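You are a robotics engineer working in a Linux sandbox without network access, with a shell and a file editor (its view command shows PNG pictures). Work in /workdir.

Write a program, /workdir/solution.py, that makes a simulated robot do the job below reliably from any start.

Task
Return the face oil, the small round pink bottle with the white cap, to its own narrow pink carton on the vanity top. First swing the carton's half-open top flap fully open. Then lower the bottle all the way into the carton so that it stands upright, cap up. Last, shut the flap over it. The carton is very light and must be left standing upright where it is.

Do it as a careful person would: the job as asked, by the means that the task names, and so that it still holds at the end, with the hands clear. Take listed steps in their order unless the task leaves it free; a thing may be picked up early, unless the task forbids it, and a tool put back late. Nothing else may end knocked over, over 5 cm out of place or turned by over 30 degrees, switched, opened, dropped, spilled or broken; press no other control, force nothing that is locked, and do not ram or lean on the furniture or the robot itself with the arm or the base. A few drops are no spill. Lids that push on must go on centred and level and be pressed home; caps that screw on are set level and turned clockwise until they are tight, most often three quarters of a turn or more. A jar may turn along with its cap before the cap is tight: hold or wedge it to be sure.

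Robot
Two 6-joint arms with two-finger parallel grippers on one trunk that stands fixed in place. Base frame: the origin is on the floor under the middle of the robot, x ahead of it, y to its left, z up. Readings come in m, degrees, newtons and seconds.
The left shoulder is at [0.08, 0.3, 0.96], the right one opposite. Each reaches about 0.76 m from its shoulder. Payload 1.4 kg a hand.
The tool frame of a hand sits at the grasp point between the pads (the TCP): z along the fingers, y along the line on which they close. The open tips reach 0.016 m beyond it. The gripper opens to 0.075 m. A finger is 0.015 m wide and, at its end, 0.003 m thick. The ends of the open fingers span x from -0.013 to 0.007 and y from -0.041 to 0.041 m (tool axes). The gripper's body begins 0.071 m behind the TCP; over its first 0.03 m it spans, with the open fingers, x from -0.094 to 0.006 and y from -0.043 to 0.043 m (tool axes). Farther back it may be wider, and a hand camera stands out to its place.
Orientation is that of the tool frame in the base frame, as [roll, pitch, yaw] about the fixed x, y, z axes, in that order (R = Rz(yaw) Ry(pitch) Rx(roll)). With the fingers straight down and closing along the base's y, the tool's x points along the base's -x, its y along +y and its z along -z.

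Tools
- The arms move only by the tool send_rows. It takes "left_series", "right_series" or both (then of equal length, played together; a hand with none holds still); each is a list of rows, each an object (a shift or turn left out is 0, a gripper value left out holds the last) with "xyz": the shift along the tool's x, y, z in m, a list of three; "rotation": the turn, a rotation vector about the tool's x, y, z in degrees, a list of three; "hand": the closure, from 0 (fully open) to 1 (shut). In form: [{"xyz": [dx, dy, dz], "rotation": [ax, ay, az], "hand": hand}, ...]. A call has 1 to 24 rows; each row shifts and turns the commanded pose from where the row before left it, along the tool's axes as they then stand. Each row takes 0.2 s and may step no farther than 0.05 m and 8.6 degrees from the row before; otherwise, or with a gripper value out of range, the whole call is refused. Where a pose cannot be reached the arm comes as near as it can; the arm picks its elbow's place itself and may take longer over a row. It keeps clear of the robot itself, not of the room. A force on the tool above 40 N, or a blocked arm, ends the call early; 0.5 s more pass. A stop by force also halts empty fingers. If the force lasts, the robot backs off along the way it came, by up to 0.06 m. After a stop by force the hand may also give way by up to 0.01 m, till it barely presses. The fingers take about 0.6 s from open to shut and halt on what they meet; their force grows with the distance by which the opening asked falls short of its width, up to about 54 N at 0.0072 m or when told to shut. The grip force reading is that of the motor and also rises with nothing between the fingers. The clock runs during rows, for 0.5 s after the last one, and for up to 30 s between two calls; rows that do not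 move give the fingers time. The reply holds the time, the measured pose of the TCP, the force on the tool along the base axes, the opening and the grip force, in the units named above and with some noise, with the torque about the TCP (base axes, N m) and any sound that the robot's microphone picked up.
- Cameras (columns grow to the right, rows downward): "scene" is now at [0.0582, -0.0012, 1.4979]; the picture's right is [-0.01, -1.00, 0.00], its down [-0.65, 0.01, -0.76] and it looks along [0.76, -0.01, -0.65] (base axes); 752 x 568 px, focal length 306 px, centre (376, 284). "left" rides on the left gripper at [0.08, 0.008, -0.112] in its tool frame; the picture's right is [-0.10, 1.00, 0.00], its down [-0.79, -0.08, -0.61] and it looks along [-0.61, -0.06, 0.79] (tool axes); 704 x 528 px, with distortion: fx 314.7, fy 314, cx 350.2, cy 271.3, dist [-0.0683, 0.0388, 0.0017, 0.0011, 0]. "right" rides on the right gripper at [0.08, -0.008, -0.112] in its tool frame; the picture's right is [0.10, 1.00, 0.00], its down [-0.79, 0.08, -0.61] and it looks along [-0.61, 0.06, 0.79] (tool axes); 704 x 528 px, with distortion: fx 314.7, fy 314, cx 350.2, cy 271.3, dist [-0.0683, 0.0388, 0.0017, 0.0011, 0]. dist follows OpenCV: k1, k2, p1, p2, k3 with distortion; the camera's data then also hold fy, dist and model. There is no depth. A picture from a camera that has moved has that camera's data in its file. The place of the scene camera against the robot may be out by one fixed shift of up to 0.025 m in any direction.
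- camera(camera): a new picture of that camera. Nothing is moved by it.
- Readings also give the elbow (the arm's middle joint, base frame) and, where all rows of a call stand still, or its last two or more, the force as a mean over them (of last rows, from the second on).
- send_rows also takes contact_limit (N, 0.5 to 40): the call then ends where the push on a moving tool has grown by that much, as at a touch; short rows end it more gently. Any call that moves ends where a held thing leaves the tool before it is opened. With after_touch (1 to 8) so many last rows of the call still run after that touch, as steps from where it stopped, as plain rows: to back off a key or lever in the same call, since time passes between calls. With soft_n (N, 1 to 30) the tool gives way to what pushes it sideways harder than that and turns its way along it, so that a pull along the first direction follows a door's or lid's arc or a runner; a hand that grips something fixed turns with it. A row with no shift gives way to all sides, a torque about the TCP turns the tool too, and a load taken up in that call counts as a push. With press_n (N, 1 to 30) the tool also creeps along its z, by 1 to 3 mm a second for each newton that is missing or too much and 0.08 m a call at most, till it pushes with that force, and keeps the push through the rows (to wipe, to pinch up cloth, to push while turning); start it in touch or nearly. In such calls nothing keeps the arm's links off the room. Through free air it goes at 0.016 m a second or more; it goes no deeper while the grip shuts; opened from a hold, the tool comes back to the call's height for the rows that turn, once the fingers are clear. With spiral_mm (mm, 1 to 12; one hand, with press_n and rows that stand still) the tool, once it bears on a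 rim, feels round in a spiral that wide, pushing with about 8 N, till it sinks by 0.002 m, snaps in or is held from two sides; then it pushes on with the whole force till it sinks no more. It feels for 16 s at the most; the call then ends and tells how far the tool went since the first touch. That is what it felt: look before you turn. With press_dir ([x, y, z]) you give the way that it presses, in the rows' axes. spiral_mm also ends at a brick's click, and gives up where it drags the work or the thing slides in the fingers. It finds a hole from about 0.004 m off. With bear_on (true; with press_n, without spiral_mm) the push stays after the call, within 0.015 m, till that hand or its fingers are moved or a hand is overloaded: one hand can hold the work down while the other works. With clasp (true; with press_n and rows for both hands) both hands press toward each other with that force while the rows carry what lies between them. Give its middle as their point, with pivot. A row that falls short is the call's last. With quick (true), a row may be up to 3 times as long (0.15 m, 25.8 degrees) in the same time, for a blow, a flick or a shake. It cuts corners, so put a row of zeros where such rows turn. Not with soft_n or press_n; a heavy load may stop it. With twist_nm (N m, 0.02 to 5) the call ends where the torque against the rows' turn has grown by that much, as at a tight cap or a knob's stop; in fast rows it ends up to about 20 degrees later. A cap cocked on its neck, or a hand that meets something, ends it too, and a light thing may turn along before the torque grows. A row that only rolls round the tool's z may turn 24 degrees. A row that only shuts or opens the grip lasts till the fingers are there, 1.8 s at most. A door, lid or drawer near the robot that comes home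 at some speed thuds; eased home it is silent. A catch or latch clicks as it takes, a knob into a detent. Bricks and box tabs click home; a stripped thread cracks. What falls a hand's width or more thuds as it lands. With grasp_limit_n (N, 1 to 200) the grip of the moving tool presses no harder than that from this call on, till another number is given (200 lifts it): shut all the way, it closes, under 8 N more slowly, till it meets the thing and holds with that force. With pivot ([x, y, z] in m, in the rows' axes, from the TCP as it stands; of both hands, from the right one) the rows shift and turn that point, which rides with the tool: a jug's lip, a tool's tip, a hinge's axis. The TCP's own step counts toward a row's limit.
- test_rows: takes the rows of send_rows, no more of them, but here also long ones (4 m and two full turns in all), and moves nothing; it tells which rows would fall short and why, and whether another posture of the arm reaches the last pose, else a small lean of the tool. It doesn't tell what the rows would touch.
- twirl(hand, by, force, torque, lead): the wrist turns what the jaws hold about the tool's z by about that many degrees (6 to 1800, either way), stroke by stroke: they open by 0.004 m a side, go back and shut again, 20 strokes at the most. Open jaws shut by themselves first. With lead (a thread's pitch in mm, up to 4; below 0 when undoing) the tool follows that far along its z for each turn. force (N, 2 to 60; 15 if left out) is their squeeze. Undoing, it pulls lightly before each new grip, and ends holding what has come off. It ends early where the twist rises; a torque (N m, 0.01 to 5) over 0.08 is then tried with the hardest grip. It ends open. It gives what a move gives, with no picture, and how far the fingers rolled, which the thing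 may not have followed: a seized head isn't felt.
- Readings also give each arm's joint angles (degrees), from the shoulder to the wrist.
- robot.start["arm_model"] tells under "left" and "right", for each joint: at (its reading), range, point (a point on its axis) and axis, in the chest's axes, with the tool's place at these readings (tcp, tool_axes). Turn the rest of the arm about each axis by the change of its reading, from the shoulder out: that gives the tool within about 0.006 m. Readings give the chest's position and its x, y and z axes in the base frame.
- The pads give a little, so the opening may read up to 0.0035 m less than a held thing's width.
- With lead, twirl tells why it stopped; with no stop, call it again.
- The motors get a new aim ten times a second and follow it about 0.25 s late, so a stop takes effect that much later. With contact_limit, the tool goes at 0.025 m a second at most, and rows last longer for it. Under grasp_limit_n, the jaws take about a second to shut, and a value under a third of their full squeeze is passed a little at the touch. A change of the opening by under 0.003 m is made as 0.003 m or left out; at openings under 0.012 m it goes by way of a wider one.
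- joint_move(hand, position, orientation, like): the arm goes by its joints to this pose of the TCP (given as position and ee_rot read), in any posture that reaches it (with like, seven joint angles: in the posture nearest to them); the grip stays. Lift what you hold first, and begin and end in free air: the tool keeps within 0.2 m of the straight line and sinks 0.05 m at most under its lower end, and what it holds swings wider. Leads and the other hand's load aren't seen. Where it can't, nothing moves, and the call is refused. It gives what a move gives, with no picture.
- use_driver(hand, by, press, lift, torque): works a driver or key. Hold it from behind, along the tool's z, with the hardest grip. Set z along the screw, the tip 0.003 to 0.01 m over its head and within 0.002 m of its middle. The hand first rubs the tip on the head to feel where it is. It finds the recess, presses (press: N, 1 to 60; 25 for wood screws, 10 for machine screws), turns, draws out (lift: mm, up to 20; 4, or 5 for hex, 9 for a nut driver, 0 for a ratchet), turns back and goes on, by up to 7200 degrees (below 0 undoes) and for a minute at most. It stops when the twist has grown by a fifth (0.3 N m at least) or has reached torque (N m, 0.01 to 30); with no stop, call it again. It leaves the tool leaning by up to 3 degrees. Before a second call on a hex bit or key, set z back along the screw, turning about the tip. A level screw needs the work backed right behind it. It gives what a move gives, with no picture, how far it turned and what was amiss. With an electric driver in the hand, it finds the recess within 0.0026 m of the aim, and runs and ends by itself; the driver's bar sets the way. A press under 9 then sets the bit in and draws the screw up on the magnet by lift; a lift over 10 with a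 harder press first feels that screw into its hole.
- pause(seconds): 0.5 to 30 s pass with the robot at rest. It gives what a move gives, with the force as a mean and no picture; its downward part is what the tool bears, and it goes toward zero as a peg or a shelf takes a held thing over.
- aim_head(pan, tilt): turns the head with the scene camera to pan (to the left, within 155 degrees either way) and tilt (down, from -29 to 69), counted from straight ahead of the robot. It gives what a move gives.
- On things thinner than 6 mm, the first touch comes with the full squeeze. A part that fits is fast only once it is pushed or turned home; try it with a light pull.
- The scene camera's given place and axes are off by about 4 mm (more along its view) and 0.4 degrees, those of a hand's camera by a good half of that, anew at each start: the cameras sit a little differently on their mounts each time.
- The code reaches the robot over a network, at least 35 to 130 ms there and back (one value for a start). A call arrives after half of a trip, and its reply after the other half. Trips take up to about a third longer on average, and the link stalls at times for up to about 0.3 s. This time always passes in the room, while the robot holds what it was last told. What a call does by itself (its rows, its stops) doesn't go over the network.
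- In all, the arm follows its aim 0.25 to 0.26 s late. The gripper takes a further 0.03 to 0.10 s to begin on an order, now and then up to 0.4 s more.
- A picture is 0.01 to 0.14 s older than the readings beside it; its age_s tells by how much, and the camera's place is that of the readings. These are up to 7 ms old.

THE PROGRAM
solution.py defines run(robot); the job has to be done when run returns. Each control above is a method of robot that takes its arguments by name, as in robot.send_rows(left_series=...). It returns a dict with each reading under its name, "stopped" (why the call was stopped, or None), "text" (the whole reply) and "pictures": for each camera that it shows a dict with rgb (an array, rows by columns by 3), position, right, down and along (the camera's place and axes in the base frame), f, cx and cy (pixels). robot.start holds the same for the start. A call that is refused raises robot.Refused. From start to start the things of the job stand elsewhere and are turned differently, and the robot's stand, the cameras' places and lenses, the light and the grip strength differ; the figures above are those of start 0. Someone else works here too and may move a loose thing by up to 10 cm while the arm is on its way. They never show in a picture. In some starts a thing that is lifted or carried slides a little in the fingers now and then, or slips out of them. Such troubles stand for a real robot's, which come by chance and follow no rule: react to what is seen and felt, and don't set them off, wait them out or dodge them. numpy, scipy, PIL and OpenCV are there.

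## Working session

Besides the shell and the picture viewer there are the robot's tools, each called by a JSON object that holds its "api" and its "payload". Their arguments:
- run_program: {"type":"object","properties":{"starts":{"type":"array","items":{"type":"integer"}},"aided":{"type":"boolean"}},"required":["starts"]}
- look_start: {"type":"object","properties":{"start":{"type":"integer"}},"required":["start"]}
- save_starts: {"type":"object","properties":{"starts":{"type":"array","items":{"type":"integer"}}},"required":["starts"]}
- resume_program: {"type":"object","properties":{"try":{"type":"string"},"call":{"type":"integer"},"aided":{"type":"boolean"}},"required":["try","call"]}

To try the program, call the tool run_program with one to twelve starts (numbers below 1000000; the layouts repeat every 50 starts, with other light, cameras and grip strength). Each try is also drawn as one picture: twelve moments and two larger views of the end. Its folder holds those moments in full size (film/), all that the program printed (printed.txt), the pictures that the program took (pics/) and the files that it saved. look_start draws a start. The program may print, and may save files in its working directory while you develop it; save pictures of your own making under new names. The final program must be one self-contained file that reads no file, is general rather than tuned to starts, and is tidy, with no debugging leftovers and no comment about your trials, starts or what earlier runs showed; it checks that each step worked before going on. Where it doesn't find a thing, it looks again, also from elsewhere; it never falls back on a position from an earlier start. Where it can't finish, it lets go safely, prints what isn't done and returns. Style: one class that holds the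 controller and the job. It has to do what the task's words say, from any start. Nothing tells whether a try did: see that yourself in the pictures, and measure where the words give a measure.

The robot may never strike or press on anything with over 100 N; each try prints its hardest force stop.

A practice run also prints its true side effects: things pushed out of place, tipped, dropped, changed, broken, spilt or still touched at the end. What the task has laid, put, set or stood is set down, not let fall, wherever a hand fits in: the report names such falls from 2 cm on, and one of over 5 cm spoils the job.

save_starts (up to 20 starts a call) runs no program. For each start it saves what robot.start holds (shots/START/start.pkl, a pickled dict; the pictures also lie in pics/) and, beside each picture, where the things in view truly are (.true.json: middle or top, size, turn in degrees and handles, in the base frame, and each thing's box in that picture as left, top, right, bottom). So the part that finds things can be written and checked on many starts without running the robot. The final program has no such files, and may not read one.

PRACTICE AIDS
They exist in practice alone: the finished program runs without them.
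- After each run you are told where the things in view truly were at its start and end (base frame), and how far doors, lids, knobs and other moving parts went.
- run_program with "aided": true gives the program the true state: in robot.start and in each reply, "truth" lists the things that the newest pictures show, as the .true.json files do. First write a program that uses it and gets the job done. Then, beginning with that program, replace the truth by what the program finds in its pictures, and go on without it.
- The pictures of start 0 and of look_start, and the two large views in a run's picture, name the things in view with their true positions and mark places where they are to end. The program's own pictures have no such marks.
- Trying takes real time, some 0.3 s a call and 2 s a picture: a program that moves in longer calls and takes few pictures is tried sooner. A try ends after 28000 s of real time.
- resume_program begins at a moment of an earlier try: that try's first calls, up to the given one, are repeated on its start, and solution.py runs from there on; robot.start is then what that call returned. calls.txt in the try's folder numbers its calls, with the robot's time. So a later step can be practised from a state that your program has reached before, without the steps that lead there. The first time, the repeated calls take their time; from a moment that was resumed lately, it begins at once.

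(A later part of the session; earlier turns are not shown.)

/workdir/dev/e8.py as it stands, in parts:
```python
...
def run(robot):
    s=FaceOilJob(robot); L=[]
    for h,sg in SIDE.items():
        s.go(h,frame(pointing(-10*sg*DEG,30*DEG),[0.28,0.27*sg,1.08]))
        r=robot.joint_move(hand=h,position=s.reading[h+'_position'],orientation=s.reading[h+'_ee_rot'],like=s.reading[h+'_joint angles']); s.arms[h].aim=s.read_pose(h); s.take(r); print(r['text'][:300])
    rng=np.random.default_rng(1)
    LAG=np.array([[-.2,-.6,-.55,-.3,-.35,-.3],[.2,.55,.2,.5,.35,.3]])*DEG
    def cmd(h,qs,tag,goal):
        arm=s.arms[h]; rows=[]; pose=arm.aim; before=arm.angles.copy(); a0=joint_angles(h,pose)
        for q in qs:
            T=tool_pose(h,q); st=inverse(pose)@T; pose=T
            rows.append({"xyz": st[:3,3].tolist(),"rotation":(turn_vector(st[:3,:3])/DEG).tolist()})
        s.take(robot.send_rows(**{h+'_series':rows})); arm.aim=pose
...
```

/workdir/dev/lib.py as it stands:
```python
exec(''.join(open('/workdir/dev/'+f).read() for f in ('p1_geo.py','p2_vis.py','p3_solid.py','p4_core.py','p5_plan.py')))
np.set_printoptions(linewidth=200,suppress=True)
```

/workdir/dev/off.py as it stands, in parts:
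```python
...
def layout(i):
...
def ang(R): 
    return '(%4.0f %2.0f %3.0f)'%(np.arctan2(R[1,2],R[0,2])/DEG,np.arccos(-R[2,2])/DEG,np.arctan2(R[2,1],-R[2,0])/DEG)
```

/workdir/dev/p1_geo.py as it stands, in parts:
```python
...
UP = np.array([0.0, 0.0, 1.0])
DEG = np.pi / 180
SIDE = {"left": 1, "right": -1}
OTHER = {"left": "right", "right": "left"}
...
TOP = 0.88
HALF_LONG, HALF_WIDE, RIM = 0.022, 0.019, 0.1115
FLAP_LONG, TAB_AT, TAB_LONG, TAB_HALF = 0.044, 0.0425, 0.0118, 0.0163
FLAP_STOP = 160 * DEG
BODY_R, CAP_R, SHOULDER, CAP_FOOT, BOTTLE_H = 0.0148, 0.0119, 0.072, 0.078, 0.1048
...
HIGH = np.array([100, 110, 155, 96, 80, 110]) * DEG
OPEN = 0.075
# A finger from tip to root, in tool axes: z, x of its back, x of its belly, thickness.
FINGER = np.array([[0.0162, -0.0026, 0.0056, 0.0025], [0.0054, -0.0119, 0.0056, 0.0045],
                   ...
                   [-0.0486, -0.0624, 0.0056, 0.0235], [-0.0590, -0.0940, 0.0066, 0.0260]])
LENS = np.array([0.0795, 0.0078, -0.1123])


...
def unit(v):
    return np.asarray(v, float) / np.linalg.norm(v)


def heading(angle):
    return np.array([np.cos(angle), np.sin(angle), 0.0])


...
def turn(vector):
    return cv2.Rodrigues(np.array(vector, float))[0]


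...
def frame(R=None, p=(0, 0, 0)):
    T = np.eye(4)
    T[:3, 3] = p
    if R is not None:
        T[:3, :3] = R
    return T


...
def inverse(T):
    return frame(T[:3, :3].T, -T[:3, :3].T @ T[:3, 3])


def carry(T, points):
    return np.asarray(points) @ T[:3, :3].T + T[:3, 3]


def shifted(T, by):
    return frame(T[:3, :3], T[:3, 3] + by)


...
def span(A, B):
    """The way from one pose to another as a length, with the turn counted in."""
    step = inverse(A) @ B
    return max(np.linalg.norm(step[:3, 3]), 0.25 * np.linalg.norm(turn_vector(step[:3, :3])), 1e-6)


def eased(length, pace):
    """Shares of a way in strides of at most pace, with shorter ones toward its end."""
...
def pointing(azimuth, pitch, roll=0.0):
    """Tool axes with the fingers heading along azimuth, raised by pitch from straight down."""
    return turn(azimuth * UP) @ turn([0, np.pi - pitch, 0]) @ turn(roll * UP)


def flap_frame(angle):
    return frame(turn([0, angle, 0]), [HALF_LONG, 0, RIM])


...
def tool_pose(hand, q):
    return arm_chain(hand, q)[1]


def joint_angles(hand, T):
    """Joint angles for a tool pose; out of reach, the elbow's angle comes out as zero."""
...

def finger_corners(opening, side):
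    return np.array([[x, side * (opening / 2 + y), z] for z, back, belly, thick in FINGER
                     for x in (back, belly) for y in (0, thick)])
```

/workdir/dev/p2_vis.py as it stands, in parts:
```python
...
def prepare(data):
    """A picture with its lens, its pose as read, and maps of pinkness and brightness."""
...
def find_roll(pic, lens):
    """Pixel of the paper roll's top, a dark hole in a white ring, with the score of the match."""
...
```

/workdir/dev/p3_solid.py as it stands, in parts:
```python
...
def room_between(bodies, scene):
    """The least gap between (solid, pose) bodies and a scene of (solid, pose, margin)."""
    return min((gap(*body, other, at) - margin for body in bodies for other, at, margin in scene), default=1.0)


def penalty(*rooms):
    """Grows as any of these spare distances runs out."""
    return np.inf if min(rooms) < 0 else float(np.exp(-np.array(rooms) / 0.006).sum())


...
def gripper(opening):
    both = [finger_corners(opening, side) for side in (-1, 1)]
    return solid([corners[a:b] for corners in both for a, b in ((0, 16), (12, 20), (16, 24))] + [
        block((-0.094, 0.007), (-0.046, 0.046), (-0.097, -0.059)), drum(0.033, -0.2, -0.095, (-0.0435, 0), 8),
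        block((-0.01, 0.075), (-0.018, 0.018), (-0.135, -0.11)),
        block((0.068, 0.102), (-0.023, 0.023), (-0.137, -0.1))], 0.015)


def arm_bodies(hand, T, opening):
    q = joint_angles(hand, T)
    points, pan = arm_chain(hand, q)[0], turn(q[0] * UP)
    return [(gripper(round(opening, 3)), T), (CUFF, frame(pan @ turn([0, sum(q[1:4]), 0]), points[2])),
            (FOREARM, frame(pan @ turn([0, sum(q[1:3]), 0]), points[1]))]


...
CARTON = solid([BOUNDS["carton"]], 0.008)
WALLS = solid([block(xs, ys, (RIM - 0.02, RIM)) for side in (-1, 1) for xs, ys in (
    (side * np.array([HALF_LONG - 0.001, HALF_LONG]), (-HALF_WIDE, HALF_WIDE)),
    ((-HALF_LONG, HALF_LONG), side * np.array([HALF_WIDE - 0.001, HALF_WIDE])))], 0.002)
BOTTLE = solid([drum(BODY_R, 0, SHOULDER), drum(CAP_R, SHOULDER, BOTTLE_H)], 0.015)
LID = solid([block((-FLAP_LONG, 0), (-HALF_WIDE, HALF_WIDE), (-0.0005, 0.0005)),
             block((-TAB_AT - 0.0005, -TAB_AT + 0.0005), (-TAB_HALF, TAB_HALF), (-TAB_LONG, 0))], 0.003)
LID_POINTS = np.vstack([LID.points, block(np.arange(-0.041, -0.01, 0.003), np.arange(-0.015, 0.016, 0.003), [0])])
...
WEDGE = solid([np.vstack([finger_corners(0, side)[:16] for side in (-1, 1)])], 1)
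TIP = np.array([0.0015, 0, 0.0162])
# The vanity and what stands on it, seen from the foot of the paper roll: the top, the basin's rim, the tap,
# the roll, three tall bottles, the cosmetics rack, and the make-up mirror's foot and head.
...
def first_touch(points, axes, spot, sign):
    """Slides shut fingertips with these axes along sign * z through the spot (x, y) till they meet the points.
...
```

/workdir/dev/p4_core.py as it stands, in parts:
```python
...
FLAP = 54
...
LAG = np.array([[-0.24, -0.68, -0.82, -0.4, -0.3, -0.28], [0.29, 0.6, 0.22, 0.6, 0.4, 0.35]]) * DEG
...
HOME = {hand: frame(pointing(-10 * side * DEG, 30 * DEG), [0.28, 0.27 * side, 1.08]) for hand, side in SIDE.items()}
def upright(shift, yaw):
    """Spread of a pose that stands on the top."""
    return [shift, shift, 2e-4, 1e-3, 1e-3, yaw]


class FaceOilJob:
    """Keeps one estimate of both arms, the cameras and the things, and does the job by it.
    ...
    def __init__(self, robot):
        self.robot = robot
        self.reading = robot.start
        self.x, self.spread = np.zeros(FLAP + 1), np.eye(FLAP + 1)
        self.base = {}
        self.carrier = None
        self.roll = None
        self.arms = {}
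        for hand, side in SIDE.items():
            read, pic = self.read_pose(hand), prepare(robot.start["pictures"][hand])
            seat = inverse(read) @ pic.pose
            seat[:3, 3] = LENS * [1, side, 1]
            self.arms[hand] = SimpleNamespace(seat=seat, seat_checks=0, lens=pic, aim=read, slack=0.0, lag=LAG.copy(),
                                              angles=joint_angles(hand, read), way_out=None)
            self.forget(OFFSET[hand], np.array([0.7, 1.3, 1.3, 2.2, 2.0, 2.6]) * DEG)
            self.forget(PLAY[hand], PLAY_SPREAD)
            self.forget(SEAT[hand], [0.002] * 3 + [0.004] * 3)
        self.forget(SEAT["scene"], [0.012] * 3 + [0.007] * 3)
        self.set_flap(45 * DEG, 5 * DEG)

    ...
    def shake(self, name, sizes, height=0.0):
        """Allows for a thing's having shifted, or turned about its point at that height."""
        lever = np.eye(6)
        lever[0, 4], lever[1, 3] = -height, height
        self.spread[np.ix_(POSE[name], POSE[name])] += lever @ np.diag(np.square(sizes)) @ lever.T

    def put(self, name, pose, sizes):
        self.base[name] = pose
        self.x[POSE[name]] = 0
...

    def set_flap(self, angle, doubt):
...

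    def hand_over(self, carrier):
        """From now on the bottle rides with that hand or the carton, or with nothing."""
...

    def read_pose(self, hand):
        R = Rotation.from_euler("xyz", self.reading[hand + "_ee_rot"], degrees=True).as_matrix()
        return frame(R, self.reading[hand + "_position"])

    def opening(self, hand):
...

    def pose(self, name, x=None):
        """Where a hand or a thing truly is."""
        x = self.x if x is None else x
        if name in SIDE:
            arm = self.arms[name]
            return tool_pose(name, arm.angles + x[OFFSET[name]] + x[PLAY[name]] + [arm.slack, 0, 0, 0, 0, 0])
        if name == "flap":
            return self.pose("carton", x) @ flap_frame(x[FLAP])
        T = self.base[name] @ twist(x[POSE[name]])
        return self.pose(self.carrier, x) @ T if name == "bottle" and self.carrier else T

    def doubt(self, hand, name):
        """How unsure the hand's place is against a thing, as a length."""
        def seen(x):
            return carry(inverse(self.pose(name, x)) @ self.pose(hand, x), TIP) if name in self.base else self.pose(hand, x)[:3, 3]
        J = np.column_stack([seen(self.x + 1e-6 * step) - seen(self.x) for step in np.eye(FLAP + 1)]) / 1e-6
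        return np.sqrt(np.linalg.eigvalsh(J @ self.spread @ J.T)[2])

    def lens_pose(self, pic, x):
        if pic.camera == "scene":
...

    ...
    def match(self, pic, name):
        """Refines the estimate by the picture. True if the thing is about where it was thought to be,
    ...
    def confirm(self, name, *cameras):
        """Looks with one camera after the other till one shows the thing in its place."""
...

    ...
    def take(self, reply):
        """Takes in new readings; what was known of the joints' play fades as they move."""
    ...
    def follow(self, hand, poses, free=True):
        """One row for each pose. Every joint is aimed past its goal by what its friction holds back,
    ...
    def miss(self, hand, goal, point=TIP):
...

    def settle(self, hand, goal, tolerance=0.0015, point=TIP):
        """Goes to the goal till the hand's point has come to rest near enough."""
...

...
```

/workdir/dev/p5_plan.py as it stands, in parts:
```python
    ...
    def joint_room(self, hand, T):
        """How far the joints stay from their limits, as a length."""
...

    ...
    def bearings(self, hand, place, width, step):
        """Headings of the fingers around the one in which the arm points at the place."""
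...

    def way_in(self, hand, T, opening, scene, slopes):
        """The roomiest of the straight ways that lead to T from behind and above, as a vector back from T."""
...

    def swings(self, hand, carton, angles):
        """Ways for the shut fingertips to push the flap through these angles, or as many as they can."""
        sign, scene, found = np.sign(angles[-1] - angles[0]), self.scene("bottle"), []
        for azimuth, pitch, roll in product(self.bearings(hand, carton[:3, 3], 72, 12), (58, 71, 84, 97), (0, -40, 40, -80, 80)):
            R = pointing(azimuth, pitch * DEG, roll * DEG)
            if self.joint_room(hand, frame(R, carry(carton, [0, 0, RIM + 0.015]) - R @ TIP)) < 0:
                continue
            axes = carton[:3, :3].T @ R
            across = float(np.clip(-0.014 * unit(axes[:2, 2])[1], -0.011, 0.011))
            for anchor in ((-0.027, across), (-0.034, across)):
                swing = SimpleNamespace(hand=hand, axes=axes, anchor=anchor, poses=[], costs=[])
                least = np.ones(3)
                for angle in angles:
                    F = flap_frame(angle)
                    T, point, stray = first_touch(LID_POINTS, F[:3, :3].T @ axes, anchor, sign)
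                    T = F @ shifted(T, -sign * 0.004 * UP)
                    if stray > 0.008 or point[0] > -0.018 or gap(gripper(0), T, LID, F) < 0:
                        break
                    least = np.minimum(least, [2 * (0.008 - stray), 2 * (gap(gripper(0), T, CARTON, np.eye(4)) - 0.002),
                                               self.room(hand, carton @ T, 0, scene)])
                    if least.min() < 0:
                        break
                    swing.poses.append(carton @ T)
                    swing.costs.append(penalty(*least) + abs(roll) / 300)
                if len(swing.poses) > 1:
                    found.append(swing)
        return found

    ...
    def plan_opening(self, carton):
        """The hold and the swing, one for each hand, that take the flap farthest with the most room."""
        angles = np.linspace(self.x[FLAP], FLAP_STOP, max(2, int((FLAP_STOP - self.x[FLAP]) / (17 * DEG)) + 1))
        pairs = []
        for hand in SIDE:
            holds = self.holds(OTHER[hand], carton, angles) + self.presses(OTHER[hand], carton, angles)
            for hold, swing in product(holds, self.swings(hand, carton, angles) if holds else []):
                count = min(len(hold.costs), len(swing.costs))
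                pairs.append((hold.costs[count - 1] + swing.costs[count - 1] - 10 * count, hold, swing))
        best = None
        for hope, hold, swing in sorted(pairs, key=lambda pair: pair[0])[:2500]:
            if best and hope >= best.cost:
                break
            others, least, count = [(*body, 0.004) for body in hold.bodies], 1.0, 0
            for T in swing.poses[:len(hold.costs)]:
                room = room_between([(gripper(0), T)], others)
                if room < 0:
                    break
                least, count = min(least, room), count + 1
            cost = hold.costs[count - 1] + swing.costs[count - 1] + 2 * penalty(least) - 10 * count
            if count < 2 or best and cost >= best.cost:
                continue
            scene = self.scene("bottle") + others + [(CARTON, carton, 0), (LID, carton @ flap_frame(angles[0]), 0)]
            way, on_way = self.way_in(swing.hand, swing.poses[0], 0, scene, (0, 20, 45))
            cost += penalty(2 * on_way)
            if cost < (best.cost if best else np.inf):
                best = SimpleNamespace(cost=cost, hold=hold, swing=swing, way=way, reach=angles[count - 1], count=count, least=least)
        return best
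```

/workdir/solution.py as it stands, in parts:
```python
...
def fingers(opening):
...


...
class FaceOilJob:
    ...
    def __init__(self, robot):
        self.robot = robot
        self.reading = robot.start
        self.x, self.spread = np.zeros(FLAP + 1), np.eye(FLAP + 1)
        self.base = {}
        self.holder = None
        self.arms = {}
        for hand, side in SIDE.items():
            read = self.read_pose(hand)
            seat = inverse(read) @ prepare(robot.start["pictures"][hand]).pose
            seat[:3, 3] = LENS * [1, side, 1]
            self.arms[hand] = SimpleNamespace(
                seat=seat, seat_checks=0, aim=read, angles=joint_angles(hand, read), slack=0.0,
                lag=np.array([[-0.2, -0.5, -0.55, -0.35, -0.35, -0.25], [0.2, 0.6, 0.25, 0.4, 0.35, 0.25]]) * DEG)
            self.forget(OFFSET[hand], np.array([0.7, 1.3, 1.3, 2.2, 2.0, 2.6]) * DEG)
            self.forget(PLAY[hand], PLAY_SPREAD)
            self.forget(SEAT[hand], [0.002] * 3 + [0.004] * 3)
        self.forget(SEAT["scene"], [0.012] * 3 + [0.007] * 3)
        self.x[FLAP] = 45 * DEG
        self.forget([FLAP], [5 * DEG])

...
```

```bash
cd /workdir/dev; python3 - <<'EOF'
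p='/workdir/dev/p5_plan.py'; s=open(p).read()
s=s.replace('''            if name in SIDE:
                scene += [(*body, 0.003) for body in arm_bodies(name, self.pose(name), self.opening(name))]
            elif name == "carton":
                scene += [(CARTON, self.pose(name), 0.003), (LID, self.pose("flap"), 0.003)]
            elif name in self.base:
                scene.append((BOTTLE, self.pose(name), 0.005))
        return scene
''','''            if name in SIDE:
                scene += [(*body, 0.003) for body in self.bodies(name, self.pose(name))]
            elif name == "carton" and name in self.base:
                scene += [(CARTON, self.pose(name), 0.003), (LID, self.pose("flap"), 0.003)]
            elif name in self.base and not self.carrier:
                scene.append((BOTTLE, self.pose(name), 0.005))
        return scene

    def bodies(self, hand, T):
        """The arm's solids, and the bottle if it carries that, with the tool at T."""
        load = [(BOTTLE, T @ self.held())] if self.carrier == hand else []
        return arm_bodies(hand, T, self.opening(hand)) + load

    def held(self):
        return inverse(self.pose(self.carrier)) @ self.pose("bottle")
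''')
s=s.replace('''    def swings(self''','''    def way_out(self, hand):
        """The straight way, as a shift, on which the hand gains room soonest."""
        T, scene = self.pose(hand), self.scene("carton", "bottle", OTHER[hand])
        back = np.arctan2(-T[1, 2], -T[0, 2])
        ways = [np.cos(slope * DEG) * heading(back + aside * DEG) + np.sin(slope * DEG) * UP
                for slope in (0, 25, 50, 70) for aside in (0, -35, 35, -75, 75)] + [UP]

        def crowding(way):
            stops = [shifted(T, far * way) for far in (0.005, 0.012, 0.024, 0.04)]
            return sum(np.exp(-room_between(self.bodies(hand, stop), scene) / 0.005) * weight
                       + 100 * (self.joint_room(hand, stop) < 0) for stop, weight in zip(stops, (1, 2, 3, 5)))
        return 0.04 * min(ways, key=crowding)

    def route(self, hand, goal):
        """Legs, straight in the joints, that lead the hand clear of everything to the goal."""
        scene, start = self.scene("carton", "bottle", OTHER[hand]), self.pose(hand)
        wanted = min(0.009 + 2 * self.doubt(hand, "carton"), 0.028)
        stops = [HOME[hand]]
        for T in (start, goal):
            back = -unit(T[:3, 2] * [1, 1, 0])
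            stops += [shifted(T, behind * back + above * UP) for behind, above in (
                (0, 0), (0, 0.04), (0.04, 0.02), (0.04, 0.07), (0, 0.09), (0.09, 0.04), (0.09, 0.12), (0.16, 0.1))]
        firsts, lasts = ([i for i in some if i == some[0] or self.joint_room(hand, stops[i]) > 0]
                         for some in (range(1, 9), range(9, 17)))
        ends = [(T, room_between(self.bodies(hand, T), scene)) for T in (start, goal)]

        @lru_cache(None)
        def spare(a, b):
            return min(room_between(self.bodies(hand, T), scene)
                       - min([wanted] + [room - 0.003 + 0.15 * span(end, T) for end, room in ends])
                       for T in joint_line(hand, stops[a], stops[b], 0.012))

        routes = [list(dict.fromkeys([1, a, *middle, b, 9])) for a in firsts for b in lasts for middle in ([], [0])]
        routes.sort(key=lambda route: sum(span(stops[a], stops[b]) + 0.02 for a, b in zip(route, route[1:])))
        for allowed in (0, -0.3 * wanted, -0.6 * wanted):
            for route in routes:
                if all(spare(a, b) >= allowed for a, b in zip(route, route[1:])):
                    return [stops[i] for i in route[1:]]
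        raise RuntimeError(f"the {hand} hand has no clear way")

    def viewpoint(self, hand, name, far, height=0.07, busy=()):
        """A roomy pose from which the hand's camera looks down on a thing; busy are poses that the other
        hand will take, and are best seen from the side."""
        target, lens = carry(self.pose(name), height * UP), self.arms[hand].seat[:3, 3]
        scene = self.scene("carton", "bottle", OTHER[hand])
        scene += [(*body, 0.01) for T in busy for body in self.bodies(OTHER[hand], T)]
        options = []
        for (k, azimuth), pitch, more in product(enumerate(self.bearings(hand, target, 48, 12)), (40, 50, 28), (0, 0.04, 0.09)):
            R = pointing(azimuth, pitch * DEG)
            T = frame(R, target - R @ (lens + (far + more) * SIGHT))
            cost = 0.03 * k + abs(pitch - 42) / 60 + 8 * more + penalty(self.room(hand, T, OPEN, scene) / 2)
            options.append((cost + sum((unit(B[:2, 2]) @ heading(azimuth)[:2]) ** 2 for B in busy[:1]), T))
        cost, T = min(options, key=lambda option: option[0])
        if cost == np.inf:
            raise RuntimeError(f"the {hand} hand has no place to look from")
        return T

    def swings(self''')
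s=s.rstrip('\n')+'''

    def plan_shutting(self):
        """The swing of one hand that takes the flap farthest toward shut with the most room."""
        carton, angles, best = self.pose("carton"), flap_angles(self.x[FLAP], 0), None
        scene = self.scene() + [(CARTON, carton, 0), (LID, self.pose("flap"), 0)]
        swings = [swing for hand in SIDE for swing in self.swings(hand, carton, angles)]
        for swing in sorted(swings, key=lambda swing: swing.costs[-1] - 10 * len(swing.costs))[:40]:
            way, on_way = self.way_in(swing.hand, swing.poses[0], 0, scene, (0, 20, 45, 70))
            cost = swing.costs[-1] - 10 * len(swing.costs) + penalty(2 * on_way)
            if cost < (best.cost if best else np.inf):
                best = SimpleNamespace(cost=cost, swing=swing, way=way, reach=angles[len(swing.costs) - 1])
        return best

    def lowering(self, hand, held):
        """The heading in which the hand takes the bottle, held like this, deepest into the carton."""
        carton, scene, best = self.pose("carton"), self.scene(), None
        rim = [(WALLS, carton, 0.0025), (LID, self.pose("flap"), 0.004)]
        for azimuth in self.bearings(hand, carton[:3, 3], 72, 6):
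            def at(z):
                return holding(held, azimuth, carry(carton, z * UP))
            room = min(self.room(hand, at(z), 0.03, scene) for z in (RIM + 0.018, 0.01))
            if room < 0:
                continue
            lowest = next((z for z in np.arange(FLOOR, 0.04, 0.001) if room_between([(gripper(0.029), at(z))], rim) > 0), np.inf)
            cost = 1.5 * penalty(room) + lowest / 0.006
            if cost < (best.cost if best else np.inf):
                best = SimpleNamespace(cost=cost, azimuth=azimuth, lowest=lowest)
        return best

    def plan_pick(self, then):
        """The grip on the bottle's cap with the most room, counting in the cost of then(hand, held)."""
        foot, scene, best = self.pose("bottle")[:3, 3], self.scene("carton"), None
        for hand, pitch in product(SIDE, (36, 44, 52, 58, 64, 70, 76)):
            axes = pointing(0, pitch * DEG)
            held = inverse(frame(axes, CAP_GRIP - axes @ TIP_CORNER))
            onward = then(hand, held)
            for azimuth in self.bearings(hand, foot, 72, 12) if onward else []:
                T = holding(held, azimuth, foot)
                room = min(self.room(hand, shifted(T, rise * UP), NARROW, scene) for rise in (0, 0.04))
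                if room < 0:
                    continue
                way, on_way = self.way_in(hand, T, NARROW, scene, (30, 50, 70))
                cost = onward.cost + penalty(room, on_way)
                if cost < (best.cost if best else np.inf):
                    best = SimpleNamespace(cost=cost, hand=hand, at=inverse(self.pose("bottle")) @ T, way=way, onward=onward)
        return best

'''
s=s.replace('''angles = np.linspace(self.x[FLAP], FLAP_STOP, max(2, int((FLAP_STOP - self.x[FLAP]) / (17 * DEG)) + 1))''','angles = flap_angles(self.x[FLAP], FLAP_STOP)')
s=s.replace("swing = SimpleNamespace(hand=hand, axes=axes, anchor=anchor, poses=[], costs=[])","swing = SimpleNamespace(hand=hand, axes=axes, anchor=anchor, sign=sign, poses=[], costs=[])")
open(p,'w').write(s)
p='/workdir/dev/p1_geo.py'; s=open(p).read()
s=s.replace('''def finger_corners(''','''def joint_line(hand, A, B, pace):
    """Poses on the line that is straight in the joints, about pace apart and closer toward its end."""
    a, b = joint_angles(hand, A), joint_angles(hand, B)
    length = max(span(A, B), 0.2 * np.abs(b - a).max())
    return [tool_pose(hand, a + share * (b - a)) for share in eased(length, pace)]


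def flap_angles(start, end):
    return np.linspace(start, end, max(2, int(abs(end - start) / (17 * DEG)) + 1))


def holding(held, azimuth, foot):
    """The tool's pose, heading along azimuth, that has the held bottle upright with its foot there."""
    T = inverse(held)
    return frame(turn((azimuth - np.arctan2(T[1, 2], T[0, 2])) * UP), foot) @ T


def finger_corners(''')
s=s.replace("HALF_LONG, HALF_WIDE, RIM = 0.022, 0.019, 0.1115","HALF_LONG, HALF_WIDE, FLOOR, RIM = 0.022, 0.019, 0.002, 0.1115")
s=s.replace("OPEN = 0.075\n","OPEN, NARROW = 0.075, 0.05\n")
s=s.replace("LENS = np.array([0.0795, 0.0078, -0.1123])\n",'''TIP, TIP_CORNER = np.array([0.0015, 0, 0.0162]), np.array([0.0056, 0, 0.0162])
# Where a hand's camera sits, and a line of sight that passes under the fingers.
LENS, SIGHT = np.array([0.0795, 0.0078, -0.1123]), np.array([-0.309, 0, 0.951])
# Where the fingertips' lowest corners go to take the bottle by its cap.
CAP_GRIP = np.array([0.003, 0, BOTTLE_H - 0.012])
''')
open(p,'w').write(s)
p='/workdir/dev/p3_solid.py'; s=open(p).read()
s=s.replace("TIP = np.array([0.0015, 0, 0.0162])\n","")
open(p,'w').write(s)
p='/workdir/dev/p4_core.py'; s=open(p).read()
s=s.replace('''seat_checks=0, lens=pic, aim=read, slack=0.0, lag=LAG.copy(),
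                                              angles=joint_angles(hand, read), way_out=None)''','''seat_checks=0, aim=read, angles=joint_angles(hand, read),
                                              slack=0.0, lag=LAG.copy())''')
s=s.replace('''            read, pic = self.read_pose(hand), prepare(robot.start["pictures"][hand])
            seat = inverse(read) @ pic.pose
''','''            read = self.read_pose(hand)
            seat = inverse(read) @ prepare(robot.start["pictures"][hand]).pose
''')
open(p,'w').write(s)
EOF
cat > p6_job.py <<'EOF'
    # ------------------------------------------------------------ parts of the steps

    def travel(self, hand, goal):
        for stop in self.route(hand, goal):
            self.follow(hand, joint_line(hand, self.pose(hand), stop, 0.025))

    def withdraw(self, hand):
        """Takes the hand out of tight quarters."""
        if room_between(self.bodies(hand, self.pose(hand)), self.scene("carton", "bottle", OTHER[hand])) < 0.015:
            self.go(hand, shifted(self.pose(hand), self.way_out(hand)))

    def go_home(self, hand):
        if span(self.pose(hand), HOME[hand]) > 0.04:
            self.travel(hand, HOME[hand])

    def view(self, hand, name, far=0.27, **options):
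        """Takes the hand to where its camera shows the thing, and looks."""
        self.travel(hand, self.viewpoint(hand, name, far, **options))
        self.confirm(name, hand)

    def approach(self, hand, name, at, way):
        """Brings the hand along the way to a pose given in the thing's frame, looking anew as it nears."""
        self.travel(hand, shifted(self.pose(name) @ at, 0.04 * way))
        for far in (0.018, 0.006, 0):
            self.confirm(name, hand, "scene", OTHER[hand])
            self.go(hand, shifted(self.pose(name) @ at, far * way), 0.004)
        self.look(hand, name)
        self.settle(hand, self.pose(name) @ at)

    def survey(self):
        """Finds the things with the head's camera, from other angles if need be."""
        wanted = ["carton"] + ["bottle"] * (self.carrier is None)
        for pan, tilt in ((0, 50), (-15, 42), (15, 42), (0, 58)):
            self.take(self.robot.aim_head(pan=pan, tilt=tilt))
            pic = self.picture("scene")
            if self.roll is None:
                pixel, score = find_roll(pic, self.lens_pose(pic, self.x))
                self.roll = SimpleNamespace(pic=pic, pixel=pixel) if score > 0.35 else None
            wanted = [name for name in wanted if not (name in self.base and self.match(pic, name) or self.search(pic, name))]
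            if self.roll and not wanted:
                return
        raise RuntimeError("the " + " and the ".join(wanted or ["vanity"]) + " can't be seen")

    def touching(self, swing, angle, beyond=0.0):
        """The pose in the carton's frame with the fingertips on the flap at that angle, or beyond it."""
        F = flap_frame(angle)
        T = first_touch(LID_POINTS, F[:3, :3].T @ swing.axes, swing.anchor, swing.sign)[0]
        return F @ shifted(T, swing.sign * beyond * UP)

    def push_flap(self, plan, beyond):
        """Pushes the flap round with the shut fingertips, a stretch at a time, and at its end by `beyond`."""
        swing, hand = plan.swing, plan.swing.hand
        self.squeeze(hand, 0)
        self.approach(hand, "carton", self.touching(swing, self.x[FLAP], -0.004), plan.way)
        start = self.x[FLAP]
        angles = np.linspace(start, plan.reach, 2 + int(abs(plan.reach - start) / (4 * DEG)))
        for stretch in np.array_split(angles, 1 + len(angles) // 11):
            self.follow(hand, [self.pose("carton") @ self.touching(swing, angle) for angle in stretch])
            self.set_flap(stretch[-1], 6 * DEG)
            self.shake("carton", [0.001, 0.001, 0.0005, 0.015, 0.015, 0.03])
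            seen = [self.look(camera, "carton") for camera in (OTHER[hand], hand)]
            if not any(seen):
                self.confirm("carton", "scene")
        if beyond:
            self.go(hand, self.pose("carton") @ self.touching(swing, plan.reach, beyond), 0.002, free=False)

    def leave_flap(self, plan):
        hand = plan.swing.hand
        self.go(hand, self.pose("carton") @ self.touching(plan.swing, plan.reach, -0.005), 0.003)
        self.withdraw(hand)

    def stand_carton(self):
        """The carton has been let go of: it stands flat again, about where it was."""
        T = self.pose("carton")
        self.put("carton", frame(turn(np.arctan2(T[1, 0], T[0, 0]) * UP), [*T[:2, 3], TOP]), upright(0.004, 0.06))

    def hold_carton(self, hold):
        """Takes the carton lightly by its walls, or rests the shut fingertips on its rim."""
        hand = hold.hand
        if hold.width:
            self.squeeze(hand, OPEN)
            self.approach(hand, "carton", hold.at, hold.way)
            self.squeeze(hand, hold.width + 0.01)
            self.squeeze(hand, 0, grasp_limit_n=3)
            if abs(self.opening(hand) - hold.width) > 0.005:
                raise RuntimeError("the fingers haven't closed on the carton's walls")
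        else:
            self.squeeze(hand, 0)
            self.approach(hand, "carton", shifted(hold.at, 0.005 * UP), hold.way)
            for sink in (0.001, 0.002, 0.003):
                if self.miss(hand, self.pose("carton") @ hold.at)[2] > 0.0007:
                    self.go(hand, self.pose("carton") @ shifted(hold.at, -sink * UP), 0.002, free=False)
        self.shake("carton", upright(0.001, 0.03))

    def release_carton(self, hold):
        if hold.width:
            self.squeeze(hold.hand, OPEN)
        else:
            self.go(hold.hand, shifted(self.pose(hold.hand), 0.006 * UP), 0.002)
        self.stand_carton()
        self.withdraw(hold.hand)

    def measure_flap(self, hand):
        """The flap's angle as the hand's camera shows it, or failing that the other's."""
        for eye, far in ((hand, 0.25), (OTHER[hand], 0.25), (hand, 0.31)):
            self.travel(eye, self.viewpoint(eye, "carton", far, 0.085))
            if self.read_flap(eye):
                return self.x[FLAP]
        raise RuntimeError("the flap can't be made out")

    def pick_bottle(self, then):
        """Takes the bottle by its cap, in a grip that suits then(hand, held), and lifts it."""
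        plan = self.plan_pick(then)
        if plan is None:
            raise RuntimeError("no grip on the bottle is within reach")
        hand = plan.hand
        self.go_home(OTHER[hand])
        self.squeeze(hand, NARROW)
        self.view(hand, "bottle")
        self.approach(hand, "bottle", plan.at, plan.way)
        self.squeeze(hand, 2 * CAP_R + 0.01)
        self.squeeze(hand, 0, grasp_limit_n=20)
        if not self.has_cap(hand):
            raise RuntimeError("the fingers haven't closed on the cap")
        self.hand_over(hand)
        self.shake("bottle", [0.001] * 3 + [0.03, 0.03, 0.001], BOTTLE_H)
        self.go(hand, shifted(self.pose(hand), 0.035 * UP))
        self.check_grip(hand)

    def has_cap(self, hand):
        return -0.005 < self.opening(hand) - 2 * CAP_R < 0.002

    def check_grip(self, *cameras):
        """Finds anew how the bottle hangs in the fingers."""
        if not self.has_cap(self.carrier):
            raise RuntimeError("the bottle has left the fingers")
        self.shake("bottle", [0.0005] * 3 + [0.01, 0.01, 0.001], BOTTLE_H)
        if not any([self.look(camera, "bottle") for camera in cameras]):
            raise RuntimeError("the bottle isn't seen in the fingers")

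    def lower_bottle(self):
        """Lowers the held bottle into the carton, watched from two sides, and lets go at the bottom."""
        hand, eye = self.carrier, OTHER[self.carrier]
        plan = self.lowering(hand, self.held())
        if plan is None:
            raise RuntimeError("the carton is out of reach with this grip")

        def at(z):
            return holding(self.held(), plan.azimuth, carry(self.pose("carton"), z * UP))

        def aside():
            """How far the bottle's foot is from the carton's axis, and how high it is."""
            self.confirm("carton", eye, hand, "scene")
            self.check_grip(hand, eye)
            foot = (inverse(self.pose("carton")) @ self.pose("bottle"))[:3, 3]
            return max(abs(foot[0]) - (HALF_LONG - HALF_WIDE) / 2, abs(foot[1])), foot[2]

        self.travel(hand, shifted(at(RIM + 0.018), -0.03 * heading(plan.azimuth)))
        self.view(eye, "carton", 0.25, height=0.11, busy=[at(RIM + 0.018), at(0.01)])
        for z in (RIM + 0.014, RIM + 0.007):
            aside()
            self.go(hand, at(z), 0.004)
        for _ in range(8):
            if aside()[0] < 0.0013:
                break
            self.go(hand, at(RIM + 0.006), 0.002)
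        else:
            raise RuntimeError("the bottle won't line up over the carton")
        for z in (RIM - 0.008, RIM - 0.035, RIM - 0.062, 0.028):
            self.go(hand, at(z), 0.003)
            aside()
        plan = self.lowering(hand, self.held(), plan.azimuth) or plan
        for above in (0.004, 0, 0):
            if aside()[1] > plan.lowest + above + 0.002:
                self.go(hand, at(plan.lowest + above), 0.002)
        self.squeeze(hand, self.opening(hand) + 0.005)
        self.hand_over("carton")
        self.put("bottle", frame(None, [*self.held()[:2, 3], FLOOR]), [0.002, 0.002, 0.003, 0.01, 0.01, 0.001])
        self.go(hand, shifted(self.pose(hand), 0.03 * UP - 0.01 * heading(plan.azimuth)), 0.003)
        self.shake("carton", upright(0.002, 0.05))

    # ------------------------------------------------------------ the steps

    def get_ready(self):
        """Lifts both hands to where they are out of the way, and learns how their cameras see the carton."""
        for hand in SIDE:
            if span(self.pose(hand), HOME[hand]) > 0.04:
                self.go(hand, shifted(self.pose(hand), max(1.05 - self.pose(hand)[2, 3], 0.01) * UP), 0.03)
                self.go(hand, HOME[hand], 0.03)
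                read = self.read_pose(hand)
                self.take(self.robot.joint_move(hand=hand, position=self.reading[hand + "_position"],
                                                orientation=self.reading[hand + "_ee_rot"],
                                                like=self.reading[hand + "_joint angles"]))
                self.arms[hand].aim = read
        self.survey()
        for hand in SIDE:
            self.look(hand, "carton")
            self.view(hand, "carton", 0.33)
        for hand in SIDE:
            self.view(hand, "carton", 0.25)

    def open_flap(self):
        for stage in range(5):
            if self.x[FLAP] > FLAP_STOP - 5 * DEG:
                return
            plan = self.plan_opening(self.pose("carton"))
            if plan is None:
                raise RuntimeError("the hands can't get at the flap")
            self.go_home(plan.swing.hand)
            self.hold_carton(plan.hold)
            self.push_flap(plan, (0.004 + 0.001 * stage) * (plan.reach > FLAP_STOP - DEG))
            self.leave_flap(plan)
            self.release_carton(plan.hold)
            self.go_home(plan.swing.hand)
            self.measure_flap(plan.hold.hand)
        raise RuntimeError("the flap doesn't stay open")

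    def pack_bottle(self):
        if self.carrier is None:
            self.pick_bottle(self.lowering)
        if self.carrier in SIDE:
            self.lower_bottle()

    def shut_flap(self):
        for stage in range(5):
            plan = self.plan_shutting()
            if plan is None:
                raise RuntimeError("the hands can't get at the flap")
            hand, eye = plan.swing.hand, OTHER[plan.swing.hand]
            self.travel(hand, self.viewpoint(hand, "carton", 0.3))
            self.view(eye, "carton", 0.25, height=0.085, busy=plan.swing.poses[::-2])
            self.push_flap(plan, (0.003 + 0.002 * stage) * (plan.reach < DEG))
            self.leave_flap(plan)
            self.stand_carton()
            self.travel(hand, self.viewpoint(hand, "carton", 0.3))
            if self.measure_flap(eye) < 2.5 * DEG:
                return
        raise RuntimeError("the flap doesn't stay shut")

    def recover(self):
        """Lets go of the carton, draws both hands back and finds the things anew."""
        for hand in SIDE:
            if self.carrier == hand and not self.has_cap(hand):
                self.carrier = None
                del self.base["bottle"]
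            if self.carrier != hand and self.opening(hand) > 0.01:
                self.squeeze(hand, min(OPEN, self.opening(hand) + 0.02))
        for hand in SIDE:
            self.withdraw(hand)
        for hand in SIDE:
            self.go_home(hand)
        self.survey()

    def run(self):
        steps = [("finding the things", self.get_ready), ("opening the flap", self.open_flap),
                 ("lowering the bottle into the carton", self.pack_bottle), ("shutting the flap", self.shut_flap)]
        setbacks, amiss = 0, False
        while steps and setbacks < 4:
            try:
                if amiss and self.roll:
                    self.recover()
                steps[0][1]()
                steps.pop(0)
                amiss = False
            except (RuntimeError, self.robot.Refused) as trouble:
                print(f"While {steps[0][0]}: {trouble}.")
                setbacks, amiss = setbacks + 1, True
        for hand in SIDE:
            self.withdraw(hand)
            self.go_home(hand)
        print("Not done: " + ", ".join(words for words, _ in steps) + "." if steps else "Done.")


def run(robot):
    FaceOilJob(robot).run()
EOF
python3 - <<'EOF'
p='/workdir/dev/p5_plan.py'; s=open(p).read()
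s=s.replace('def lowering(self, hand, held):','def lowering(self, hand, held, only=None):')
s=s.replace('for azimuth in self.bearings(hand, carton[:3, 3], 72, 6):\n            def at','for azimuth in self.bearings(hand, carton[:3, 3], 72, 6) if only is None else [only]:\n            def at')
open(p,'w').write(s)
EOF
cat > d_log.py <<'EOF'


import pickle, time, traceback
np.set_printoptions(linewidth=220, suppress=True)
def _ang(R): return '(%.0f %.0f %.0f)'%(np.arctan2(R[1,2],R[0,2])/DEG,np.arccos(-R[2,2])/DEG,np.arctan2(R[2,1],-R[2,0])/DEG)
class Dev(FaceOilJob):
    npic = 0; depth = 0
    def __init__(s, robot):
        s.T = {}; s.log = []
        cam = robot.camera
        class W:
            Refused = robot.Refused
            def __getattr__(w, n):
                f = getattr(robot, n)
                if not callable(f): return f
                def g(**k):
                    r = f(**k); s.ncall += 1
                    for t in r.get('truth', []) or []: s.T[t['name']] = t
                    if n == 'camera': s.npic += 1; s.fresh = {t['name'] for t in r.get('truth', []) or []}
                    txt = r.get('text', '')
                    for line in txt.split('\n'):
                        if any(w in line.lower() for w in ('sound', 'click', 'thud', 'heard', 'microphone')): s.say('SOUND', line[:160])
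                    if r.get('stopped'): s.say('STOPPED', r['stopped'])
                    return r
                return g
        s.ncall = 0
        super().__init__(W())
    def say(s, *a): print('%5.1f c%d' % (s.reading['time'], s.ncall), ' ' * s.depth, *a)
    def tr(s):
        d = s.T
        if not d: return ''
        o = d.get('oil box', {}); b = d.get('face oil bottle', {})
        return '| T flap %s box %s %s tilt %s bot %s %s' % (d.get('face oil box flap', {}).get('now'), o.get('top', [0])[:2], o.get('yaw', -90) + 90, d.get('face oil box', {}).get('tilt'), b.get('centre'), b.get('tilt'))
    def est(s):
        o = ''
        if 'carton' in s.base:
            C = s.pose('carton'); o += 'flap %.1f box %s %.1f' % (s.x[FLAP] / DEG, C[:2, 3].round(4), np.arctan2(C[1, 0], C[0, 0]) / DEG)
        if 'bottle' in s.base:
            B = s.pose('bottle'); o += ' bot %s %.1f' % (carry(B, [0, 0, .0425]).round(4), np.arccos(min(B[2, 2], 1)) / DEG)
        return o
    def fit(s, pic, names, lead):
        s.last = f = super().fit(pic, names, lead); return f
    def sup(s): f = s.last; return ' '.join('%s %.2f/%d' % (k[:3], v, f.count[k]) for k, v in sorted(f.support.items())) + ' su %.1f' % f.surprise
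    def keep(s, pic):
        s.log.append(dict(n=s.npic, camera=pic.camera, x=s.x.copy(), spread=s.spread.astype(np.float32), base=dict(s.base), carrier=s.carrier, truth=dict(s.T),
                          arms={h: dict(vars(a)) for h, a in s.arms.items()}, reading={k: v for k, v in s.reading.items() if k not in ('pictures', 'truth')}))
    def picture(s, camera):
        pic = super().picture(camera); s.keep(pic); return pic
    def look(s, camera, name):
        r = super().look(camera, name); s.say('look#%d' % s.npic, camera, name, r, s.sup(), '|', s.est(), s.tr()); return r
    def read_flap(s, camera):
        r = super().read_flap(camera); s.say('read_flap#%d' % s.npic, camera, r, s.sup(), '|', s.est(), s.tr()); return r
    def search(s, pic, name):
        r = super().search(pic, name); s.say('search#%d' % s.npic, name, r, '|', s.est(), s.tr()); return r
    def go(s, hand, goal, *a, **k):
        super().go(hand, goal, *a, **k); s.say('go', hand, goal[:3, 3].round(4), 'miss', (s.miss(hand, goal) * 1e3).round(1), 'F', s.reading[hand + '_ft_force'])
    def squeeze(s, hand, opening, **k):
        super().squeeze(hand, opening, **k); s.say('squeeze', hand, round(opening, 4), s.opening(hand), s.reading[hand + '_gripper_force'])
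    def route(s, hand, goal):
        r = super().route(hand, goal); s.say('route', hand, len(r), goal[:3, 3].round(3), _ang(goal), 'doubt %.4f' % s.doubt(hand, 'carton')); return r
    def plan_opening(s, *a):
        p = super().plan_opening(*a)
        s.say('PLAN open', p and '%.0f c%.1f %s %s%s push%s' % (p.reach / DEG, p.cost % 10, 'grip' if p.hold.width else 'press', p.hold.hand, _ang(p.hold.at), _ang(p.swing.axes))); return p
    def plan_shutting(s, *a):
        p = super().plan_shutting(*a)
        s.say('PLAN shut', p and '%.0f c%.1f %s push%s' % (p.reach / DEG, p.cost % 10, p.swing.hand, _ang(p.swing.axes))); return p
    def plan_pick(s, *a):
        p = super().plan_pick(*a)
        s.say('PLAN pick', p and 'c%.1f %s %s %s' % (p.cost, p.hand, _ang(s.pose('bottle') @ p.at), {k: np.round(v, 4) for k, v in vars(p.onward).items()})); return p
def _wrap(name):
    def f(s, *a, **k):
        s.say('>>', name); s.depth += 1
        try: return getattr(FaceOilJob, name)(s, *a, **k)
        finally: s.depth -= 1
    setattr(Dev, name, f)
for _n in ('get_ready', 'open_flap', 'pack_bottle', 'shut_flap', 'recover', 'hold_carton', 'push_flap', 'leave_flap', 'release_carton', 'pick_bottle', 'lower_bottle'): _wrap(_n)
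def run(robot):
    s = Dev(robot)
    try: s.run()
    except Exception: traceback.print_exc()
    finally:
        s.say('END', s.est(), s.tr(), 'cpu %.0f' % time.process_time())
        pickle.dump(s.log, open('log.pkl', 'wb'))
EOF
cat > build.sh <<'EOF'
#!/bin/bash
cd /workdir/dev
if [ "$1" = final ]; then cat p1_geo.py p2_vis.py p3_solid.py p4_core.py p5_plan.py p6_job.py > ../solution.py
else cat p1_geo.py p2_vis.py p3_solid.py p4_core.py p5_plan.py p6_job.py d_log.py $1 > ../solution.py; fi
python3 -m py_compile ../solution.py && wc -l ../solution.py
EOF
chmod +x build.sh; ./build.sh
sed -i "s/'p5_plan.py')/'p5_plan.py','p6_job.py')/" lib.py
cat > t10.py <<'EOF'
from off import *
from multiprocessing import Pool
def one(i):
    s=layout(i); t=time.time(); C=s.pose('carton'); s.x[FLAP]=160*DEG
    o='%2d %s h%4.0f '%(i,C[:2,3].round(2),np.arctan2(C[1,0],C[0,0])/DEG)
    p=s.plan_pick(s.lowering)
    o+='NONE' if p is None else 'c%.1f %s%s drop %2.0f az %3.0f'%(p.cost,p.hand[0],ang(s.pose('bottle')@p.at),p.onward.lowest*1e3-2,p.onward.azimuth/DEG)
    o+=' %.0fs'%(time.time()-t); s.hand_over('carton')
    for k in range(3):
        p=s.plan_shutting()
        if p is None: o+='NONE'; break
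        o+='| %3.0f c%.1f %s%s'%(p.reach/DEG,p.cost%10,p.swing.hand[0],ang(p.swing.axes))
        if p.reach<DEG: break
        s.x[FLAP]=p.reach+3*DEG
    return o
with Pool(2) as P:
    for o in P.imap(one,range(50)): print(o)
EOF
time python3 t10.py
```

```text
1502 ../solution.py
 0 [ 0.52 -0.04] h   5 c2.8 l(  -6 58   0) drop 14 az -48 1s|   0 c0.9 l( -77 84 -40)
 1 [ 0.54 -0.07] h 180 c3.4 r(  45 64   0) drop 18 az  56 1s|   0 c0.7 l( 179 84   0)
 2 [0.53 0.04] h  34 c3.2 l( -68 58   0) drop 14 az -17 1s|   0 c0.8 l( -87 84 -40)
 3 [ 0.51 -0.02] h-137 c3.0 l(  -9 64   0) drop 16 az -65 1s|   0 c0.7 r( 145 71   0)
 4 [ 0.52 -0.04] h-174 c3.3 l( -19 58   0) drop 17 az -37 1s|   0 c0.7 r( 179 84   0)
 5 [ 0.58 -0.01] h -68 c3.2 l( -11 64   0) drop 16 az -25 1s|   0 c0.8 r( 133 84   0)
 6 [ 0.57 -0.08] h  49 c3.3 l( -63 70   0) drop 17 az -25 1s|   0 c0.8 l( -98 84 -40)
 7 [ 0.48 -0.02] h -85 c2.7 l( -18 58   0) drop 14 az -32 1s|   0 c0.8 r( 131 71   0)
 8 [ 0.6  -0.01] h-124 c3.4 l( -34 76   0) drop 18 az -48 1s|   0 c0.7 r( 176 84   0)
 9 [0.63 0.15] h  85 c3.2 l( -48 70   0) drop 17 az  16 1s|   0 c0.8 l( -87 84 -40)
10 [0.62 0.11] h-119 c3.2 l( -51 70   0) drop 17 az -49 1s|   0 c0.7 l(  88 84  40)
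11 [0.61 0.06] h  35 c3.0 l( -37 64   0) drop 15 az -18 1s|   0 c0.8 l( -95 84 -40)
12 [ 0.49 -0.04] h 175 c3.2 l( -21 58   0) drop 17 az -51 1s|   0 c0.7 l( 146 71   0)
13 [0.58 0.02] h 139 c3.4 r(  37 76   0) drop 18 az  61 1s|   0 c0.8 l(-144 71   0)
14 [0.52 0.09] h  14 c2.7 l( -27 52   0) drop 14 az -36 1s|   0 c1.0 l( -74 84 -40)
15 [ 0.64 -0.03] h  23 c3.3 l( -41 76   0) drop 17 az -30 1s|   0 c1.0 l( -77 84 -40)
16 [0.59 0.14] h  24 c2.7 l( -18 58   0) drop 14 az -29 1s|   0 c0.9 l( -77 84 -40)
17 [ 0.48 -0.12] h-165 c3.4 r(  55 58   0) drop 18 az  53 2s|   0 c0.7 l( 144 71   0)
18 [0.6  0.18] h  20 c2.9 l( -43 58   0) drop 15 az -30 1s|   0 c1.2 l( -68 84 -80)
19 [0.54 0.06] h 140 c3.3 l( -46 58   0) drop 17 az   3 1s|   0 c0.7 l(-179 84   0)
20 [ 0.64 -0.03] h  83 c3.2 r(  49 70   0) drop 16 az  31 0s|   0 c0.7 l( -89 84 -40)
21 [ 0.58 -0.  ] h -56 c3.2 l(   9 70   0) drop 17 az -12 1s|   0 c0.9 r(  97 84   0)
22 [ 0.56 -0.05] h 152 c3.3 r(  46 58   0) drop 17 az  27 1s|   0 c0.7 r(-149 84   0)
23 [0.51 0.06] h-127 c3.0 l( -29 52   0) drop 15 az -52 2s|   0 c0.7 r( 178 84   0)
24 [0.6 0.1] h -65 c3.0 l( -62 64   0) drop 15 az -14 1s|   0 c0.8 r(  90 84  40)
25 [ 0.53 -0.1 ] h 172 c3.6 r(  27 58   0) drop 18 az  29 1s|   0 c0.7 l(-176 84   0)
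26 [0.53 0.08] h-112 c2.9 l(  -9 58   0) drop 15 az -55 1s|   0 c0.7 r( 175 84   0)
27 [ 0.62 -0.11] h 134 c3.4 r(   6 64   0) drop 18 az  19 1s|   0 c0.7 l( 178 84   0)
28 [ 0.6  -0.01] h 156 c3.5 r(  42 70   0) drop 19 az  35 1s|   0 c0.7 l( 174 84   0)
29 [ 0.62 -0.02] h -83 c3.2 l(   7 76   0) drop 17 az -29 1s|   0 c0.7 r( 146 71   0)
30 [ 0.51 -0.11] h 144 c3.2 r(  44 44   0) drop 15 az  23 1s|   0 c0.7 r(-145 84   0)
31 [ 0.53 -0.12] h  40 c2.9 r(   7 58   0) drop 15 az  -9 1s|   0 c0.8 l( -94 84 -40)
32 [ 0.49 -0.04] h-175 c3.1 r(  45 52   0) drop 16 az  56 2s|   0 c0.7 l( 149 84   0)
33 [0.62 0.04] h 144 c3.8 r(  29 76   0) drop 20 az  32 1s|   0 c0.7 l(-145 71   0)
34 [ 0.5  -0.04] h-105 c2.9 l( -41 58   0) drop 15 az -38 1s|   0 c0.7 r( 147 71   0)
35 [ 0.54 -0.01] h -90 c2.8 l( -43 58   0) drop 14 az -39 1s|   0 c0.8 r( 145 71   0)
36 [ 0.58 -0.08] h -32 c3.0 r(  19 58   0) drop 15 az  23 1sNONE
37 [0.6  0.02] h -54 c3.2 l( -53 70   0) drop 17 az -10 1s|   0 c1.2 l(  74 84   0)
38 [0.5  0.05] h-162 c2.9 l( -48 52   0) drop 15 az -36 2s|   0 c0.7 r( 177 84   0)
39 [0.53 0.08] h -46 c2.9 l(   7 58   0) drop 15 az   5 1s|   0 c0.8 r(  97 84  40)
40 [ 0.59 -0.11] h 119 c6.4 l( -67 76   0) drop 33 az -50 1s|   0 c0.7 l(-145 71   0)
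41 [0.51 0.02] h -32 c3.1 l(  -1 64   0) drop 16 az  11 1s|   0 c0.9 r( 104 84   0)
42 [ 0.5  -0.04] h  35 c2.9 l( -47 58   0) drop 15 az -38 1s|   0 c0.8 l( -97 84 -40)
43 [ 0.61 -0.02] h -57 c3.3 l( -14 76   0) drop 17 az  -6 0s|   0 c1.7 r(  60 84   0)
44 [ 0.57 -0.08] h 180 c3.5 r(  25 64   0) drop 18 az  60 1s|   0 c0.7 r(-144 71   0)
45 [ 0.56 -0.01] h 138 c3.3 r(  49 64   0) drop 17 az  60 1s|   0 c0.7 l(-146 71   0)
46 [ 0.64 -0.1 ] h  94 c3.2 r(  17 76   0) drop 17 az  37 0s|   0 c0.8 r( -87 84 -40)
47 [0.58 0.09] h 147 c3.7 l(   8 64   0) drop 20 az -22 1s|   0 c0.7 l(-145 71   0)
48 [0.59 0.15] h -53 c2.9 l( -14 58   0) drop 15 az  -4 1s|   0 c0.9 r( 105 84   0)
49 [ 0.51 -0.03] h -23 c2.9 r(  25 64   0) drop 15 az  31 1s|   0 c0.9 r(  90 84   0)
real	1m31.978s
user	3m0.259s
sys	0m1.184s
```

```bash
cd /workdir/dev; sed -i 's/rim = \[(WALLS, carton, 0.0025)/rim = [(WALLS, carton, 0.0018)/; s/gripper(0.029)/gripper(0.027)/' p5_plan.py; sed -i 's/self.opening(hand) + 0.005)/2 * CAP_R + 0.004)/' p6_job.py; ./build.sh; wc -l p*.py
```

```text
1502 ../solution.py
  166 p1_geo.py
  299 p2_vis.py
  108 p3_solid.py
  311 p4_core.py
  260 p5_plan.py
  275 p6_job.py
 1419 total
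```

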